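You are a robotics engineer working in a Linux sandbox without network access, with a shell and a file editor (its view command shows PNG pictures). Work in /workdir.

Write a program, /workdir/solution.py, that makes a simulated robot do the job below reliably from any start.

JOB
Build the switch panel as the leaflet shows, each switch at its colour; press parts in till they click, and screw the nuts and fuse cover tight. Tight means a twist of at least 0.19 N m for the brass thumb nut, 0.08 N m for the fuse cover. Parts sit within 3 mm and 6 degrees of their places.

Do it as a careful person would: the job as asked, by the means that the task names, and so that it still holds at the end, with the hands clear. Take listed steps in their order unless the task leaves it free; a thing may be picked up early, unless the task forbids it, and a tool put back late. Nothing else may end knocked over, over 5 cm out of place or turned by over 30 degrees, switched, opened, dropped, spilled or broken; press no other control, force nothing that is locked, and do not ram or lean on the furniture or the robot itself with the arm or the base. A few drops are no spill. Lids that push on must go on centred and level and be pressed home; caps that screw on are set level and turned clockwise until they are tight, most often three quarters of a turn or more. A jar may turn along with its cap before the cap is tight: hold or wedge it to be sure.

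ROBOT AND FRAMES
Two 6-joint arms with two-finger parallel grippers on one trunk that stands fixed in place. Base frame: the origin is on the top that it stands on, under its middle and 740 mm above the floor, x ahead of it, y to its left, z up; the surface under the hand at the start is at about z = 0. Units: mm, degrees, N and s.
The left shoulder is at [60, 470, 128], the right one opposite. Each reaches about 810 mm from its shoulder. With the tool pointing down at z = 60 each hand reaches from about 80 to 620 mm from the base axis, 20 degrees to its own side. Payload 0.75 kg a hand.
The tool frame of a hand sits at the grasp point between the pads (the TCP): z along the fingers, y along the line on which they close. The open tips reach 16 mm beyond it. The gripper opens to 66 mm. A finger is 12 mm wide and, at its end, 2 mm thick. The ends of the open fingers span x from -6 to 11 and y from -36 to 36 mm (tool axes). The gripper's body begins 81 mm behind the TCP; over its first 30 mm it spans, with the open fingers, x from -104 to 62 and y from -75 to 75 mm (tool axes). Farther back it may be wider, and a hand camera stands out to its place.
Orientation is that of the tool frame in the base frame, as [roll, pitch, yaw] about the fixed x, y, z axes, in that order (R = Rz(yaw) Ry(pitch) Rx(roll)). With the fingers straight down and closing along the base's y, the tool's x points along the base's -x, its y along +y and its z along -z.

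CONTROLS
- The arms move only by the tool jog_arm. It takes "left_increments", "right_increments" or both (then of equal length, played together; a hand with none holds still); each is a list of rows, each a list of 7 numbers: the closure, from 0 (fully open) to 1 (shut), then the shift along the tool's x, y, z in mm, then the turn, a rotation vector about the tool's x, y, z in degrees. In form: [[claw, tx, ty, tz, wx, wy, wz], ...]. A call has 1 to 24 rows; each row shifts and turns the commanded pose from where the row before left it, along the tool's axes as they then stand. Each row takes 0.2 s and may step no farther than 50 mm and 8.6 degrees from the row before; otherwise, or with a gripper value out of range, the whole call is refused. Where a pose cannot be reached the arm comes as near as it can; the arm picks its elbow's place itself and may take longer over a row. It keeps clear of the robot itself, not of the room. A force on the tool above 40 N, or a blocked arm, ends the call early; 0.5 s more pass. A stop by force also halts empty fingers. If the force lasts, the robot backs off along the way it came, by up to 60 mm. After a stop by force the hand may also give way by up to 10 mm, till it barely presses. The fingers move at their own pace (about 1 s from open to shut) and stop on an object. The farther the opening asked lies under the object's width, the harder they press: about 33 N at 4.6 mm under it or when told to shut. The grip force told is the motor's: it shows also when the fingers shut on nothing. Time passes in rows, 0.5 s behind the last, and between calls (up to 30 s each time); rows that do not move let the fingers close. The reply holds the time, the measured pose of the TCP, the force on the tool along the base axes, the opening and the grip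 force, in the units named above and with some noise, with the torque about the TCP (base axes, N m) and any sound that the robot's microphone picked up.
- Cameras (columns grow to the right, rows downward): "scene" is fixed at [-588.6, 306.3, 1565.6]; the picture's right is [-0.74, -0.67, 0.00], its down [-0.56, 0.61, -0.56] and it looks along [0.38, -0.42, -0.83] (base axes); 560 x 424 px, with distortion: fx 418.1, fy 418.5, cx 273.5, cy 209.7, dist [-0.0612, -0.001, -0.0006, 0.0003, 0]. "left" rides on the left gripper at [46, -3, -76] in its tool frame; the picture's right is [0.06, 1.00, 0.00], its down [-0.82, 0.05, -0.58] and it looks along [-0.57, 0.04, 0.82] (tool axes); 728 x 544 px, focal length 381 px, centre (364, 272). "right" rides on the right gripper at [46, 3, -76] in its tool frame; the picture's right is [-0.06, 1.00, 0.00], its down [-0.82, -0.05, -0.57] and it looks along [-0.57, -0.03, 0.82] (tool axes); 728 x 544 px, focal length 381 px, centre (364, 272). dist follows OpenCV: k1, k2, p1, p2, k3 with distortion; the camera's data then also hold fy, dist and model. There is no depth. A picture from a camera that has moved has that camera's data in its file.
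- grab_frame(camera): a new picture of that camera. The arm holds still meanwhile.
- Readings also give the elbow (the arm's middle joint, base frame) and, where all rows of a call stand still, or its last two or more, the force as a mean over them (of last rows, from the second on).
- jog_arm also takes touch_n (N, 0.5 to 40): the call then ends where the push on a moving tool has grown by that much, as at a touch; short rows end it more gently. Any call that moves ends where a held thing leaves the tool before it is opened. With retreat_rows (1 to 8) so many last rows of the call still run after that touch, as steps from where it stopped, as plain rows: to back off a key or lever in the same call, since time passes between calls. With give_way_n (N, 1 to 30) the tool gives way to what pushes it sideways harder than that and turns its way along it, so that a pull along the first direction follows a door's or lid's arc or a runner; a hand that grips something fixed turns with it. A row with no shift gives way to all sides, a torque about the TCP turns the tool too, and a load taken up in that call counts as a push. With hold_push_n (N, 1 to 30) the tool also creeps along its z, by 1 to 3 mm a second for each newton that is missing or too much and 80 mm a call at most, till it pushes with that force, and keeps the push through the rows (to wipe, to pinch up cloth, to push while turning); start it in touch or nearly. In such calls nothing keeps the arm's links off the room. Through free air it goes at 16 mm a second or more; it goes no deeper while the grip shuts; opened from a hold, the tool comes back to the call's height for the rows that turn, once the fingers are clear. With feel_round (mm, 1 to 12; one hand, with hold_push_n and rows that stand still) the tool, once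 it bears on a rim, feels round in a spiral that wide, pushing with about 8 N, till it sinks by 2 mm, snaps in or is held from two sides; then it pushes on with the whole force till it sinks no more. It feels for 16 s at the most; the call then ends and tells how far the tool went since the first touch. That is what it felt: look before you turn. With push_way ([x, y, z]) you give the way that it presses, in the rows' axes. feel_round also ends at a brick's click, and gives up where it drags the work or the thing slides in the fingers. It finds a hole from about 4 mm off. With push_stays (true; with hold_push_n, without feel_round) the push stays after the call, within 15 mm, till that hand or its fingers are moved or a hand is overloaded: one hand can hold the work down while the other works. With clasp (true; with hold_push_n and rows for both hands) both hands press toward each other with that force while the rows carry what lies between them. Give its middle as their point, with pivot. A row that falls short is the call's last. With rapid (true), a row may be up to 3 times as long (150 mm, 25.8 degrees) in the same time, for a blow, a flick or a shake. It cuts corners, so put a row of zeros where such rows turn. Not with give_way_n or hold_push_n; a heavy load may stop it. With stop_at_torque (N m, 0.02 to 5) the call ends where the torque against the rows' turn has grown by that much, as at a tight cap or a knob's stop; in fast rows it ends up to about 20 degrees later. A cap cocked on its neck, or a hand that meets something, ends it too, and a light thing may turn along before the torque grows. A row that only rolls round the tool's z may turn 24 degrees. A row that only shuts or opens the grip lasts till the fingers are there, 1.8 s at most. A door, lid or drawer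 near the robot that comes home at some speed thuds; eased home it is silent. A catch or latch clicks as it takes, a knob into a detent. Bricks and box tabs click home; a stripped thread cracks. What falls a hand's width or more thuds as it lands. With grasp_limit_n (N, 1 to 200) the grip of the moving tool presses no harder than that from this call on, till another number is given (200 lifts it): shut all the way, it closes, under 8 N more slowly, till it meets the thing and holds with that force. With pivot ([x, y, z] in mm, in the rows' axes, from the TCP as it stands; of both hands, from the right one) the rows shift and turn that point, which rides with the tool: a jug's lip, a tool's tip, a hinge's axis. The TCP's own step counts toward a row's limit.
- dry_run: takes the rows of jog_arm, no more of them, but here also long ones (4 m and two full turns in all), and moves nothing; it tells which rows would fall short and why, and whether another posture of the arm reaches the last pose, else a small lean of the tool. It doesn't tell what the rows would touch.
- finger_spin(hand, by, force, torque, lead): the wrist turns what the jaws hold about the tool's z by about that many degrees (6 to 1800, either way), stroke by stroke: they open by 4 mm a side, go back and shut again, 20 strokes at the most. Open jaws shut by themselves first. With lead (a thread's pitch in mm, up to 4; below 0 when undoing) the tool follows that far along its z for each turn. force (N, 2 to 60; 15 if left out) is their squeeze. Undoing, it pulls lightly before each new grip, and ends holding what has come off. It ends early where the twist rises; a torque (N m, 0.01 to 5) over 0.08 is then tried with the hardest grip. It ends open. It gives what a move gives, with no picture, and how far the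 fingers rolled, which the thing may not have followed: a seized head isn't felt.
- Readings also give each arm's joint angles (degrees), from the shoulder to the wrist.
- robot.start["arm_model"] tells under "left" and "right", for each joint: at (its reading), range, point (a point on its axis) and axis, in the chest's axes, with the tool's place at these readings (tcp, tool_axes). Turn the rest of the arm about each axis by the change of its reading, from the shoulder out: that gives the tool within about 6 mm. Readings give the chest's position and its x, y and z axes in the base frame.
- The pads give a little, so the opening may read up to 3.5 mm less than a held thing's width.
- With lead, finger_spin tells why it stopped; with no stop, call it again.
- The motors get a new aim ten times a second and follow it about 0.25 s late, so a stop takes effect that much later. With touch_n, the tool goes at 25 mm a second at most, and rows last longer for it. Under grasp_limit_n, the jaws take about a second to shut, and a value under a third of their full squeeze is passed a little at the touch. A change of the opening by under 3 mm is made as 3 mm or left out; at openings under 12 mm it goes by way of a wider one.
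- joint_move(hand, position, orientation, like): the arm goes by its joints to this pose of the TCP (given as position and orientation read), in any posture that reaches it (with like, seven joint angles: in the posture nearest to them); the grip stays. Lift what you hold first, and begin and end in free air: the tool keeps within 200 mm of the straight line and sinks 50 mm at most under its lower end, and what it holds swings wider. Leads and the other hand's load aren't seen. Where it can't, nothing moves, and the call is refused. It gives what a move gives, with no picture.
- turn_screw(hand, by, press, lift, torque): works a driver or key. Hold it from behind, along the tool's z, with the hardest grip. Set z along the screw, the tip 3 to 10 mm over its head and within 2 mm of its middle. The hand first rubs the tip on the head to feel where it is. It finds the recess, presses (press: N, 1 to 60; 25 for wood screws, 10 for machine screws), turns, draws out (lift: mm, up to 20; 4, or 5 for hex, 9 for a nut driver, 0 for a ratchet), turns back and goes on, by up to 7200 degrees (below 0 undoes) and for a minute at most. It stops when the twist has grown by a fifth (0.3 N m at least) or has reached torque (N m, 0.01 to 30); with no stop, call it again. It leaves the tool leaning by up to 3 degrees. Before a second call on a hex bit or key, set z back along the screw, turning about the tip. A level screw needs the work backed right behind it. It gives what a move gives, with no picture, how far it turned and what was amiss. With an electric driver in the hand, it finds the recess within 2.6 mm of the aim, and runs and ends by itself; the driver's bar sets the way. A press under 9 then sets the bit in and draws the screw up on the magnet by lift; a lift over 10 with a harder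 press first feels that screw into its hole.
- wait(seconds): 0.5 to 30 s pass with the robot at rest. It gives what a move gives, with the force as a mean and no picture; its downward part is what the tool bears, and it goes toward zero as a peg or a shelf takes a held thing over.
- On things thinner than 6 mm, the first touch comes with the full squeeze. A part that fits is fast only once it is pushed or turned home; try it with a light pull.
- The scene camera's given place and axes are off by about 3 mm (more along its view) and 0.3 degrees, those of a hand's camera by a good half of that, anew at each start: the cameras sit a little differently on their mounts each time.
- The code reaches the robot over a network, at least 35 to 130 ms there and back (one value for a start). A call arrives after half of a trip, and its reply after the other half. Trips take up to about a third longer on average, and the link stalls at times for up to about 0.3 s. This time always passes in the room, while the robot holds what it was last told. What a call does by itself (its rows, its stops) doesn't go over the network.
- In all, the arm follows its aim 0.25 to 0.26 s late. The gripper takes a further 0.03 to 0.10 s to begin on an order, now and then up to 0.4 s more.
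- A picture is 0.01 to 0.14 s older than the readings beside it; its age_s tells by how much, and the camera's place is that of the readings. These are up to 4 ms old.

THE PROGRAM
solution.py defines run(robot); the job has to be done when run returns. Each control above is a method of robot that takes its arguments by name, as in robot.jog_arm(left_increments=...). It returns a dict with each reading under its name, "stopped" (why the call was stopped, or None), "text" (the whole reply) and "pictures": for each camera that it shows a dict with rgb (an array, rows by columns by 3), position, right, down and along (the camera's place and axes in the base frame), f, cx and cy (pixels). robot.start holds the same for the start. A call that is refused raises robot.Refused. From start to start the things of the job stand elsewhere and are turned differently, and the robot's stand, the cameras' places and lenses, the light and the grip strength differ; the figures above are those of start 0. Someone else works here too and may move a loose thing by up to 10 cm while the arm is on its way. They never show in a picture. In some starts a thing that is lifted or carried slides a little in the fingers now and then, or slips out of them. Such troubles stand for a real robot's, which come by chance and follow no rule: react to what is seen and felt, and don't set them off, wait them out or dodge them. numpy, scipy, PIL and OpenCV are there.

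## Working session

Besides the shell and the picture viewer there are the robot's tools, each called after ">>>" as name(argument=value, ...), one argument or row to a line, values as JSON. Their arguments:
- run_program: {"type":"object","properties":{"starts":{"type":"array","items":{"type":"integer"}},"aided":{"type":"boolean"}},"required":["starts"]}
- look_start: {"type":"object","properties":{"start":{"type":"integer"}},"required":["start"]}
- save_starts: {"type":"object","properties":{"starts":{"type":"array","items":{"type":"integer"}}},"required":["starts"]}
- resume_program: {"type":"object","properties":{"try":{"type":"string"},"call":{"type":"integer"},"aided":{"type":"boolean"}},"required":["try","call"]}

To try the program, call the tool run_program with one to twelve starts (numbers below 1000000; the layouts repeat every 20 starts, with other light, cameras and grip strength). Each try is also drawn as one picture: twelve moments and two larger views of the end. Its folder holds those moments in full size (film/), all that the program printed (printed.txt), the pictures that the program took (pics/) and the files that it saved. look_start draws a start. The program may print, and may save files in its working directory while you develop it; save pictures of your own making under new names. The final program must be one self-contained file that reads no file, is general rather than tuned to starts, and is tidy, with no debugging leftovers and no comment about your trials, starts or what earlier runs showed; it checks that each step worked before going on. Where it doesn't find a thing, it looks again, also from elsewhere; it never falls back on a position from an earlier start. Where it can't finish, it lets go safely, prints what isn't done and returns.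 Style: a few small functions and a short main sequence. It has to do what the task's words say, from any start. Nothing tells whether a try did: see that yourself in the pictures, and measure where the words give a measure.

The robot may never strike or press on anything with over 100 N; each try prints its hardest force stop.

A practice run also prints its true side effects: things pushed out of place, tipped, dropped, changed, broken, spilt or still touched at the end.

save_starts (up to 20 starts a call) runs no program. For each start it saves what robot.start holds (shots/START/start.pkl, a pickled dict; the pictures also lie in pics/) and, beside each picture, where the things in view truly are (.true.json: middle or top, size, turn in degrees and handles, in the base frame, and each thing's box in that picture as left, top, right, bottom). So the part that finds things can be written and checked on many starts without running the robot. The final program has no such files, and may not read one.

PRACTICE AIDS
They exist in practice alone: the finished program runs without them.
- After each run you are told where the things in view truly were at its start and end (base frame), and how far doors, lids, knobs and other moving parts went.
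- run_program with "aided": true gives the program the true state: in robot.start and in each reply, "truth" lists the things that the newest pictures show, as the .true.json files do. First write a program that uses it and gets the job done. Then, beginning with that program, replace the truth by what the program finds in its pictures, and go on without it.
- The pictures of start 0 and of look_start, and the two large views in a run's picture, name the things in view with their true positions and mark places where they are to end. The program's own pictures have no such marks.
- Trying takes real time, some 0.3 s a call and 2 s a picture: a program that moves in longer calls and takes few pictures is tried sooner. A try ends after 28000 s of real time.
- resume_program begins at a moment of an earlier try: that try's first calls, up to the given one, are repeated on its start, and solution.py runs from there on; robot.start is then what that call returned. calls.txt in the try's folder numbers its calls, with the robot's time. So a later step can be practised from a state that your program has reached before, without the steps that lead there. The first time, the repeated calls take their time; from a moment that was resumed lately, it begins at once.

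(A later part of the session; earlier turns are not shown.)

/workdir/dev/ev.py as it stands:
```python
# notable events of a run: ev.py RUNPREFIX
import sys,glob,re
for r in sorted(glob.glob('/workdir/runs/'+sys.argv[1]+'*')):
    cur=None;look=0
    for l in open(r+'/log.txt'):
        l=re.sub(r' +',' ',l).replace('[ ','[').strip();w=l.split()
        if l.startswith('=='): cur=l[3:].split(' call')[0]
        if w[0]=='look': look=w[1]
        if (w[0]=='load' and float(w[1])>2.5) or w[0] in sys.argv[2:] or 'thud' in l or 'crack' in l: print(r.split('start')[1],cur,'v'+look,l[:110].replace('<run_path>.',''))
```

>>> run_program(
  starts=[52,61,64,65,66,67,68,70,73,75,76,79],
  aided=true,
)

```text
start 52: the program ran to its end; ended at 2041 s after 1182 calls; force stops 0; side effects: none; picture: runs/019_start52/film.png
truly, at the start (base frame, mm): led driver middle [242.0, 109.0, 22.0], turned 96.0 degrees; dimmer unit middle [382.0, 140.0, 41.0], turned -166.0 degrees; plywood fascia middle [420.0, -40.0, 37.0], turned -90.0 degrees; fuse middle [260.0, -308.0, 35.0], turned -90.0 degrees; terminal block middle [490.0, -34.0, 21.0], turned 137.0 degrees; brass thumb nut middle [218.0, -280.0, 22.0], turned 166.0 degrees; brass thumb nut middle [215.0, -120.0, 22.0], turned 95.0 degrees; red snap-in switch middle [310.0, 175.0, 31.0], turned -90.0 degrees; green snap-in switch middle [310.0, 275.0, 31.0], turned -90.0 degrees; blue snap-in switch middle [310.0, 225.0, 31.0], turned -90.0 degrees; round outlet middle [260.0, -255.0, 33.0], turned -90.0 degrees; dimmer knob middle [363.0, -413.0, 13.0], turned -23.0 degrees; fuse cover middle [294.0, -398.0, 25.0], turned 8.0 degrees; panel housing middle [305.0, -40.0, 42.0], turned -90.0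 degrees; switch panel board middle [370.0, -40.0, 19.0], turned -90.0 degrees; switch panel leaflet middle [664.0, -89.0, 133.0], turned -94.0 degrees
truly, at the end (base frame, mm): dimmer unit middle [305.0, -44.0, 47.0], turned -90.0 degrees; plywood fascia middle [305.0, -41.0, 53.0], turned -90.0 degrees; terminal block middle [305.0, -104.0, 27.0], turned 90.0 degrees; brass thumb nut middle [305.0, -171.0, 65.0], turned -166.0 degrees; brass thumb nut middle [305.0, 91.0, 65.0], turned 90.0 degrees; red snap-in switch middle [305.0, 55.0, 51.0], turned -122.0 degrees; green snap-in switch middle [305.0, 23.0, 51.0], turned -135.0 degrees; blue snap-in switch middle [305.0, -9.0, 51.0], turned -135.0 degrees; round outlet middle [305.0, -83.0, 53.0], turned -61.0 degrees; dimmer knob middle [305.0, -44.0, 68.0], turned 128.0 degrees; fuse cover middle [304.0, -127.0, 69.0], turned 62.0 degrees
The panel is built.

start 61: the program ran to its end; ended at 2122 s after 1255 calls; force stops 0; side effects: none; picture: runs/019_start61/film.png
truly, at the start (base frame, mm): led driver middle [103.0, 137.0, 19.0], turned 131.0 degrees; dimmer unit middle [91.0, 271.0, 34.0], turned -55.0 degrees; plywood fascia middle [320.0, 10.0, 37.0], turned -90.0 degrees; terminal block middle [365.0, -183.0, 21.0], turned -105.0 degrees; brass thumb nut middle [403.0, -232.0, 22.0], turned -101.0 degrees; red snap-in switch middle [210.0, 225.0, 31.0], turned -90.0 degrees; green snap-in switch middle [210.0, 325.0, 31.0], turned -90.0 degrees; blue snap-in switch middle [210.0, 275.0, 31.0], turned -90.0 degrees; dimmer knob middle [72.0, -190.0, 8.0], turned -115.0 degrees; fuse cover middle [257.0, -216.0, 25.0], turned -178.0 degrees; switch panel board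 middle [270.0, 10.0, 19.0], turned -90.0 degrees; panel housing middle [205.0, 10.0, 42.0], turned -90.0 degrees; switch panel leaflet middle [568.0, 75.0, 133.0], turned -90.0 degrees
truly, at the end (base frame, mm): plywood fascia middle [205.0, 9.0, 53.0], turned -90.0 degrees; fuse middle [205.0, -76.0, 58.0], turned -74.0 degrees; brass thumb nut middle [204.0, -121.0, 65.0], turned -143.0 degrees; brass thumb nut middle [206.0, 141.0, 65.0], turned 2.0 degrees; red snap-in switch middle [206.0, 105.0, 51.0], turned -124.0 degrees; green snap-in switch middle [206.0, 73.0, 51.0], turned -127.0 degrees; blue snap-in switch middle [205.0, 41.0, 51.0], turned -138.0 degrees; round outlet middle [205.0, -33.0, 53.0], turned -74.0 degrees; dimmer knob middle [206.0, 5.0, 68.0], turned 0.0 degrees; fuse cover middle [205.0, -77.0, 69.0], turned -148.0 degrees
The panel is built.

start 64: the program ran to its end; ended at 2033 s after 1150 calls; force stops 0; side effects: none; picture: runs/019_start64/film.png
truly, at the start (base frame, mm): led driver middle [485.0, 76.0, 22.0], turned -86.0 degrees; dimmer unit middle [235.0, 73.0, 41.0], turned 164.0 degrees; plywood fascia middle [420.0, 10.0, 37.0], turned -90.0 degrees; fuse middle [260.0, -258.0, 35.0], turned -90.0 degrees; terminal block middle [196.0, -345.0, 14.0], turned -89.0 degrees; brass thumb nut middle [490.0, -308.0, 22.0], turned 58.0 degrees; brass thumb nut middle [382.0, -185.0, 22.0], turned 35.0 degrees; red snap-in switch middle [310.0, 225.0, 31.0], turned -90.0 degrees; green snap-in switch middle [310.0, 325.0, 31.0], turned -90.0 degrees; blue snap-in switch middle [310.0, 275.0, 31.0], turned -90.0 degrees; round outlet middle [260.0, -205.0, 33.0], turned -90.0 degrees; dimmer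 knob middle [238.0, -45.0, 23.0], turned -76.0 degrees; fuse cover middle [196.0, -227.0, 10.0], turned 53.0 degrees; panel housing middle [305.0, 10.0, 42.0], turned -90.0 degrees; switch panel board middle [370.0, 10.0, 19.0], turned -90.0 degrees; switch panel leaflet middle [673.0, -53.0, 133.0], turned -91.0 degrees
truly, at the end (base frame, mm): dimmer unit middle [305.0, 6.0, 47.0], turned -90.0 degrees; plywood fascia middle [305.0, 9.0, 53.0], turned -90.0 degrees; brass thumb nut middle [304.0, -121.0, 65.0], turned 40.0 degrees; brass thumb nut middle [306.0, 141.0, 65.0], turned -56.0 degrees; red snap-in switch middle [305.0, 105.0, 51.0], turned -135.0 degrees; green snap-in switch middle [305.0, 73.0, 51.0], turned -137.0 degrees; blue snap-in switch middle [305.0, 41.0, 51.0], turned -149.0 degrees; round outlet middle [304.0, -33.0, 53.0], turned -74.0 degrees; dimmer knob middle [305.0, 6.0, 68.0], turned -1.0 degrees; fuse cover middle [304.0, -77.0, 69.0], turned 112.0 degrees
The panel is built.

start 65: the program ran to its end; ended at 1896 s after 1101 calls; force stops 0; side effects: none; picture: runs/019_start65/film.png
truly, at the start (base frame, mm): led driver middle [221.0, 97.0, 22.0], turned -173.0 degrees; dimmer unit middle [373.0, 342.0, 41.0], turned -168.0 degrees; plywood fascia middle [420.0, 10.0, 37.0], turned -90.0 degrees; fuse middle [260.0, -258.0, 35.0], turned -90.0 degrees; terminal block middle [232.0, -340.0, 21.0], turned -76.0 degrees; brass thumb nut middle [481.0, -74.0, 22.0], turned 80.0 degrees; brass thumb nut middle [282.0, -159.0, 22.0], turned 174.0 degrees; red snap-in switch middle [310.0, 225.0, 31.0], turned -90.0 degrees; green snap-in switch middle [310.0, 325.0, 31.0], turned -90.0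 degrees; blue snap-in switch middle [310.0, 275.0, 31.0], turned -90.0 degrees; round outlet middle [260.0, -205.0, 33.0], turned -90.0 degrees; dimmer knob middle [321.0, -245.0, 23.0], turned 23.0 degrees; fuse cover middle [464.0, -251.0, 25.0], turned -79.0 degrees; panel housing middle [305.0, 10.0, 42.0], turned -90.0 degrees; switch panel board middle [370.0, 10.0, 19.0], turned -90.0 degrees; switch panel leaflet middle [656.0, -63.0, 133.0], turned -87.0 degrees
truly, at the end (base frame, mm): dimmer unit middle [305.0, 6.0, 47.0], turned -90.0 degrees; plywood fascia middle [305.0, 9.0, 53.0], turned -90.0 degrees; terminal block middle [305.0, -54.0, 27.0], turned -90.0 degrees; brass thumb nut middle [306.0, 141.0, 65.0], turned 81.0 degrees; brass thumb nut middle [304.0, -121.0, 65.0], turned 139.0 degrees; red snap-in switch middle [306.0, 105.0, 51.0], turned -122.0 degrees; green snap-in switch middle [306.0, 73.0, 51.0], turned -138.0 degrees; blue snap-in switch middle [305.0, 41.0, 51.0], turned -136.0 degrees; round outlet middle [305.0, -33.0, 53.0], turned -74.0 degrees; dimmer knob middle [305.0, 6.0, 68.0], turned 54.0 degrees; fuse cover middle [305.0, -77.0, 69.0], turned -64.0 degrees
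The panel is built.

start 66: the program ran to its end; ended at 2049 s after 1183 calls; force stops 0; side effects: none; picture: runs/019_start66/film.png
truly, at the start (base frame, mm): led driver middle [486.0, 275.0, 22.0], turned 161.0 degrees; dimmer unit middle [295.0, 342.0, 31.0], turned -180.0 degrees; plywood fascia middle [420.0, -40.0, 37.0], turned -90.0 degrees; fuse middle [260.0, -308.0, 35.0], turned -90.0 degrees; terminal block middle [366.0, -382.0, 21.0], turned 1.0 degrees; brass thumb nut middle [281.0, -409.0, 10.0], turned 121.0 degrees; red snap-in switch middle [310.0, 175.0, 31.0], turned -90.0 degrees; green snap-in switch middle [310.0, 275.0, 31.0], turned -90.0 degrees; blue snap-in switch middle [310.0, 225.0, 31.0], turned -90.0 degrees; round outlet middle [260.0, -255.0, 33.0], turned -90.0 degrees; dimmer knob middle [498.0, -230.0, 23.0], turned 97.0 degrees; fuse cover middle [216.0, -317.0, 25.0], turned 101.0 degrees; panel housing middle [305.0, -40.0, 42.0], turned -90.0 degrees; switch panel board middle [370.0, -40.0, 19.0], turned -90.0 degrees; switch panel leaflet middle [661.0, -104.0, 133.0], turned -92.0 degrees
truly, at the end (base frame, mm): dimmer unit middle [305.0, -44.0, 47.0], turned 89.0 degrees; plywood fascia middle [305.0, -39.0, 53.0], turned -90.0 degrees; terminal block middle [305.0, -103.0, 27.0], turned -90.0 degrees; brass thumb nut middle [306.0, 91.0, 65.0], turned 149.0 degrees; red snap-in switch middle [305.0, 57.0, 51.0], turned -124.0 degrees; green snap-in switch middle [305.0, 25.0, 51.0], turned -136.0 degrees; blue snap-in switch middle [305.0, -7.0, 51.0], turned -137.0 degrees; dimmer knob middle [305.0, -44.0, 68.0], turned 95.0 degrees; fuse cover middle [304.0, -125.0,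 69.0], turned 129.0 degrees
terminal block: it has moved
The panel is built.

start 67: the program ran to its end; ended at 2124 s after 1156 calls; force stops 0; side effects: none; picture: runs/019_start67/film.png
truly, at the start (base frame, mm): led driver middle [471.0, 217.0, 22.0], turned -45.0 degrees; dimmer unit middle [374.0, 310.0, 41.0], turned -88.0 degrees; plywood fascia middle [420.0, -40.0, 37.0], turned -90.0 degrees; terminal block middle [347.0, -360.0, 21.0], turned 84.0 degrees; brass thumb nut middle [513.0, -161.0, 22.0], turned 2.0 degrees; brass thumb nut middle [491.0, -233.0, 22.0], turned 39.0 degrees; red snap-in switch middle [310.0, 175.0, 31.0], turned -90.0 degrees; green snap-in switch middle [310.0, 275.0, 31.0], turned -90.0 degrees; blue snap-in switch middle [310.0, 225.0, 31.0], turned -90.0 degrees; round outlet middle [260.0, -255.0, 33.0], turned -90.0 degrees; dimmer knob middle [475.0, -60.0, 23.0], turned 9.0 degrees; fuse cover middle [240.0, -378.0, 25.0], turned -34.0 degrees; panel housing middle [305.0, -40.0, 42.0], turned -90.0 degrees; switch panel board middle [370.0, -40.0, 19.0], turned -90.0 degrees; switch panel leaflet middle [658.0, -69.0, 133.0], turned -91.0 degrees
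truly, at the end (base frame, mm): plywood fascia middle [305.0, -41.0, 53.0], turned -90.0 degrees; brass thumb nut middle [304.0, -171.0, 65.0], turned -22.0 degrees; red snap-in switch middle [305.0, 55.0, 51.0], turned -122.0 degrees; green snap-in switch middle [305.0, 23.0, 51.0], turned -135.0 degrees; blue snap-in switch middle [305.0, -9.0, 51.0], turned -135.0 degrees; round outlet middle [305.0, -83.0, 53.0], turned -60.0 degrees; dimmer knob middle [305.0, -44.0, 68.0], turned 23.0 degrees; fuse cover middle [304.0, -127.0, 69.0], turned -5.0 degrees
right nut: it has moved
The panel is built.

start 68: the program ran to its end; ended at 568 s after 194 calls; force stops 0; side effects: none; picture: runs/019_start68/film.png
truly, at the start (base frame, mm): led driver middle [331.0, 337.0, 22.0], turned -80.0 degrees; dimmer unit middle [395.0, 238.0, 41.0], turned -127.0 degrees; plywood fascia middle [320.0, 10.0, 37.0], turned -90.0 degrees; terminal block middle [106.0, -332.0, 19.0], turned -64.0 degrees; brass thumb nut middle [396.0, 58.0, 22.0], turned -15.0 degrees; brass thumb nut middle [116.0, -3.0, 22.0], turned -30.0 degrees; red snap-in switch middle [210.0, 225.0, 31.0], turned -90.0 degrees; green snap-in switch middle [210.0, 325.0, 31.0], turned -90.0 degrees; blue snap-in switch middle [210.0, 275.0, 31.0], turned -90.0 degrees; round outlet middle [160.0, -205.0, 33.0], turned -90.0 degrees; dimmer knob middle [358.0, -257.0, 23.0], turned 38.0 degrees; fuse cover middle [368.0, -170.0, 25.0], turned -148.0 degrees; switch panel board middle [270.0, 10.0, 19.0], turned -90.0 degrees; panel housing middle [205.0, 10.0, 42.0], turned -90.0 degrees; switch panel leaflet middle [557.0, 44.0, 133.0], turned -91.0 degrees
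truly, at the end (base frame, mm): led driver middle [331.0, 337.0, 22.0], turned -80.0 degrees; dimmer unit middle [395.0, 238.0, 41.0], turned -127.0 degrees; plywood fascia middle [320.0, 10.0, 37.0], turned -90.0 degrees; terminal block middle [106.0, -332.0, 19.0], turned -64.0 degrees; brass thumb nut middle [396.0, 58.0, 22.0], turned -15.0 degrees; brass thumb nut middle [116.0, -3.0, 22.0], turned -30.0 degrees; red snap-in switch middle [210.0, 225.0, 31.0], turned -90.0 degrees; green snap-in switch middle [210.0, 325.0, 31.0], turned -90.0 degrees; blue snap-in switch middle [210.0, 275.0, 31.0], turned -90.0 degrees; round outlet middle [160.0, -205.0, 33.0], turned -90.0 degrees; dimmer knob middle [358.0, -257.0, 23.0], turned 38.0 degrees; fuse cover middle [368.0, -170.0, 25.0], turned -148.0 degrees
Stopped: the terminal block is not to be seen. Not done: terminal block, dimmer, LED driver, fascia, left nut, right nut, red switch, green switch, blue switch, knob, outlet, fuse, fuse cover

start 70: the program ran to its end; ended at 2008 s after 1170 calls; force stops 0; side effects: none; picture: runs/019_start70/film.png
truly, at the start (base frame, mm): led driver middle [478.0, 265.0, 22.0], turned -164.0 degrees; dimmer unit middle [391.0, 235.0, 41.0], turned 97.0 degrees; plywood fascia middle [420.0, -40.0, 37.0], turned -90.0 degrees; terminal block middle [205.0, -152.0, 18.0], turned 120.0 degrees; brass thumb nut middle [506.0, -54.0, 22.0], turned 44.0 degrees; brass thumb nut middle [212.0, -303.0, 22.0], turned 159.0 degrees; red snap-in switch middle [310.0, 175.0, 31.0], turned -90.0 degrees; green snap-in switch middle [310.0, 275.0, 31.0], turned -90.0 degrees; blue snap-in switch middle [310.0, 225.0, 31.0], turned -90.0 degrees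; round outlet middle [260.0, -255.0, 33.0], turned -90.0 degrees; dimmer knob middle [326.0, -343.0, 23.0], turned 22.0 degrees; fuse cover middle [302.0, -251.0, 25.0], turned -93.0 degrees; panel housing middle [305.0, -40.0, 42.0], turned -90.0 degrees; switch panel board middle [370.0, -40.0, 19.0], turned -90.0 degrees; switch panel leaflet middle [668.0, 7.0, 133.0], turned -87.0 degrees
truly, at the end (base frame, mm): dimmer unit middle [304.0, -44.0, 47.0], turned 90.0 degrees; plywood fascia middle [304.0, -40.0, 53.0], turned -90.0 degrees; terminal block middle [305.0, -104.0, 27.0], turned -90.0 degrees; brass thumb nut middle [305.0, 91.0, 65.0], turned 122.0 degrees; brass thumb nut middle [305.0, -171.0, 65.0], turned 160.0 degrees; red snap-in switch middle [304.0, 56.0, 51.0], turned -129.0 degrees; green snap-in switch middle [304.0, 24.0, 51.0], turned -135.0 degrees; blue snap-in switch middle [304.0, -8.0, 51.0], turned -134.0 degrees; round outlet middle [304.0, -82.0, 53.0], turned -62.0 degrees; dimmer knob middle [304.0, -44.0, 68.0], turned 65.0 degrees; fuse cover middle [304.0, -126.0, 69.0], turned -48.0 degrees
The panel is built.

start 73: the program ran to its end; ended at 1878 s after 1086 calls; force stops 0; side effects: none; picture: runs/019_start73/film.png
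truly, at the start (base frame, mm): led driver middle [204.0, 219.0, 20.0], turned 135.0 degrees; dimmer unit middle [430.0, 419.0, 41.0], turned -59.0 degrees; plywood fascia middle [420.0, 60.0, 37.0], turned -90.0 degrees; terminal block middle [498.0, -157.0, 21.0], turned -52.0 degrees; brass thumb nut middle [212.0, 5.0, 22.0], turned -120.0 degrees; brass thumb nut middle [340.0, -313.0, 7.0], turned -148.0 degrees; red snap-in switch middle [310.0, 275.0, 31.0], turned -90.0 degrees; green snap-in switch middle [310.0, 375.0, 31.0], turned -90.0 degrees; blue snap-in switch middle [310.0, 325.0, 31.0], turned -90.0 degrees; round outlet middle [260.0, -155.0, 33.0], turned -90.0 degrees; dimmer knob middle [238.0, -248.0, 23.0], turned -151.0 degrees; fuse cover middle [444.0, -299.0, 25.0], turned -80.0 degrees; panel housing middle [305.0, 60.0, 42.0], turned -90.0 degrees; switch panel board middle [370.0, 60.0, 19.0], turned -90.0 degrees; switch panel leaflet middle [675.0, 101.0, 133.0], turned -88.0 degrees
truly, at the end (base frame, mm): dimmer unit middle [304.0, 55.0, 47.0], turned -90.0 degrees; plywood fascia middle [304.0, 59.0, 53.0], turned -90.0 degrees; terminal block middle [304.0, -4.0, 27.0], turned -90.0 degrees; brass thumb nut middle [305.0, 191.0, 65.0], turned -104.0 degrees; brass thumb nut middle [304.0, -71.0, 65.0], turned 167.0 degrees; red snap-in switch middle [304.0, 155.0, 51.0], turned -116.0 degrees; green snap-in switch middle [304.0, 123.0, 51.0], turned -137.0 degrees; blue snap-in switch middle [304.0, 91.0, 51.0], turned -148.0 degrees; round outlet middle [304.0, 17.0, 53.0], turned -74.0 degrees; dimmer knob middle [304.0, 55.0, 68.0], turned -121.0 degrees; fuse cover middle [304.0, -27.0, 69.0], turned -50.0 degrees
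The panel is built.

start 75: the program ran to its end; ended at 1912 s after 1130 calls; force stops 0; side effects: none; picture: runs/019_start75/film.png
truly, at the start (base frame, mm): led driver middle [352.0, 281.0, 22.0], turned -95.0 degrees; dimmer unit middle [143.0, 246.0, 41.0], turned -160.0 degrees; plywood fascia middle [320.0, 10.0, 37.0], turned -90.0 degrees; terminal block middle [389.0, 30.0, 21.0], turned -81.0 degrees; brass thumb nut middle [413.0, -213.0, 22.0], turned 3.0 degrees; brass thumb nut middle [405.0, -275.0, 22.0], turned 2.0 degrees; red snap-in switch middle [210.0, 225.0, 31.0], turned -90.0 degrees; green snap-in switch middle [210.0, 325.0, 31.0], turned -90.0 degrees; blue snap-in switch middle [210.0, 275.0, 31.0], turned -90.0 degrees; round outlet middle [160.0, -205.0, 33.0], turned -90.0 degrees; dimmer knob middle [225.0, -308.0, 23.0], turned -5.0 degrees; fuse cover middle [357.0, -211.0, 25.0], turned 161.0 degrees; switch panel board middle [270.0, 10.0, 19.0], turned -90.0 degrees; panel housing middle [205.0, 10.0, 42.0], turned -90.0 degrees; switch panel leaflet middle [566.0, -47.0, 133.0], turned -91.0 degrees
truly, at the end (base frame, mm): dimmer unit middle [205.0, 5.0, 47.0], turned -90.0 degrees; plywood fascia middle [204.0, 9.0, 53.0], turned -90.0 degrees; terminal block middle [204.0, -55.0, 27.0], turned 90.0 degrees; brass thumb nut middle [205.0, 140.0, 65.0], turned 1.0 degrees; brass thumb nut middle [204.0, -122.0, 65.0], turned -29.0 degrees; red snap-in switch middle [204.0, 105.0, 51.0], turned -124.0 degrees; green snap-in switch middle [204.0, 73.0, 51.0], turned -135.0 degrees; blue snap-in switch middle [204.0, 41.0, 51.0], turned -134.0 degrees; round outlet middle [204.0, -33.0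, 53.0], turned -91.0 degrees; dimmer knob middle [205.0, 5.0, 68.0], turned 26.0 degrees; fuse cover middle [204.0, -77.0, 69.0], turned -169.0 degrees
The panel is built.

start 76: the program ran to its end; ended at 2001 s after 1116 calls; force stops 0; side effects: none; picture: runs/019_start76/film.png
truly, at the start (base frame, mm): led driver middle [461.0, 298.0, 22.0], turned 171.0 degrees; dimmer unit middle [223.0, 30.0, 41.0], turned -139.0 degrees; plywood fascia middle [420.0, -40.0, 37.0], turned -90.0 degrees; terminal block middle [496.0, 60.0, 21.0], turned -177.0 degrees; brass thumb nut middle [238.0, -350.0, 22.0], turned -157.0 degrees; brass thumb nut middle [355.0, -390.0, 22.0], turned 21.0 degrees; red snap-in switch middle [310.0, 175.0, 31.0], turned -90.0 degrees; green snap-in switch middle [310.0, 275.0, 31.0], turned -90.0 degrees; blue snap-in switch middle [310.0, 225.0, 31.0], turned -90.0 degrees; round outlet middle [260.0, -255.0, 33.0], turned -90.0 degrees; dimmer knob middle [288.0, -355.0, 23.0], turned 154.0 degrees; fuse cover middle [224.0, -87.0, 25.0], turned 40.0 degrees; panel housing middle [305.0, -40.0, 42.0], turned -90.0 degrees; switch panel board middle [370.0, -40.0, 19.0], turned -90.0 degrees; switch panel leaflet middle [666.0, 25.0, 133.0], turned -86.0 degrees
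truly, at the end (base frame, mm): dimmer unit middle [305.0, -44.0, 47.0], turned 90.0 degrees; plywood fascia middle [305.0, -40.0, 53.0], turned -90.0 degrees; terminal block middle [305.0, -104.0, 27.0], turned -90.0 degrees; brass thumb nut middle [305.0, 91.0, 65.0], turned 94.0 degrees; brass thumb nut middle [305.0, -171.0, 65.0], turned 34.0 degrees; red snap-in switch middle [305.0, 56.0, 51.0], turned -122.0 degrees; green snap-in switch middle [305.0, 24.0, 51.0], turned -136.0 degrees; blue snap-in switch middle [305.0, -8.0, 51.0], turned -134.0 degrees; round outlet middle [305.0, -82.0, 53.0], turned -59.0 degrees; dimmer knob middle [305.0, -44.0, 68.0], turned -162.0 degrees; fuse cover middle [305.0, -126.0, 69.0], turned 10.0 degrees
The panel is built.

start 79: the program ran to its end; ended at 2018 s after 1137 calls; force stops 0; side effects: none; picture: runs/019_start79/film.png
truly, at the start (base frame, mm): led driver middle [364.0, 265.0, 22.0], turned -62.0 degrees; dimmer unit middle [184.0, 242.0, 31.0], turned 85.0 degrees; plywood fascia middle [420.0, 60.0, 37.0], turned -90.0 degrees; terminal block middle [319.0, -291.0, 21.0], turned -54.0 degrees; brass thumb nut middle [200.0, -55.0, 9.0], turned 83.0 degrees; red snap-in switch middle [310.0, 275.0, 31.0], turned -90.0 degrees; green snap-in switch middle [310.0, 375.0, 31.0], turned -90.0 degrees; blue snap-in switch middle [310.0, 325.0, 31.0], turned -90.0 degrees; round outlet middle [260.0, -155.0, 33.0], turned -90.0 degrees; dimmer knob middle [461.0, -215.0, 23.0], turned 38.0 degrees; fuse cover middle [500.0, -38.0, 25.0], turned 62.0 degrees; panel housing middle [305.0, 60.0, 42.0], turned -90.0 degrees; switch panel board middle [370.0, 60.0, 19.0], turned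 -90.0 degrees; switch panel leaflet middle [648.0, 46.0, 133.0], turned -88.0 degrees
truly, at the end (base frame, mm): dimmer unit middle [305.0, 56.0, 47.0], turned -90.0 degrees; plywood fascia middle [305.0, 61.0, 53.0], turned -90.0 degrees; terminal block middle [305.0, -3.0, 27.0], turned -90.0 degrees; brass thumb nut middle [306.0, 192.0, 65.0], turned 21.0 degrees; brass thumb nut middle [305.0, -70.0, 65.0], turned 65.0 degrees; red snap-in switch middle [305.0, 157.0, 51.0], turned -134.0 degrees; green snap-in switch middle [305.0, 125.0, 51.0], turned -134.0 degrees; blue snap-in switch middle [305.0, 93.0, 51.0], turned -144.0 degrees; round outlet middle [305.0, 19.0, 53.0], turned -56.0 degrees; dimmer knob middle [305.0, 56.0, 68.0], turned 85.0 degrees; fuse cover middle [304.0, -25.0, 69.0], turned 76.0 degrees
The panel is built.
```

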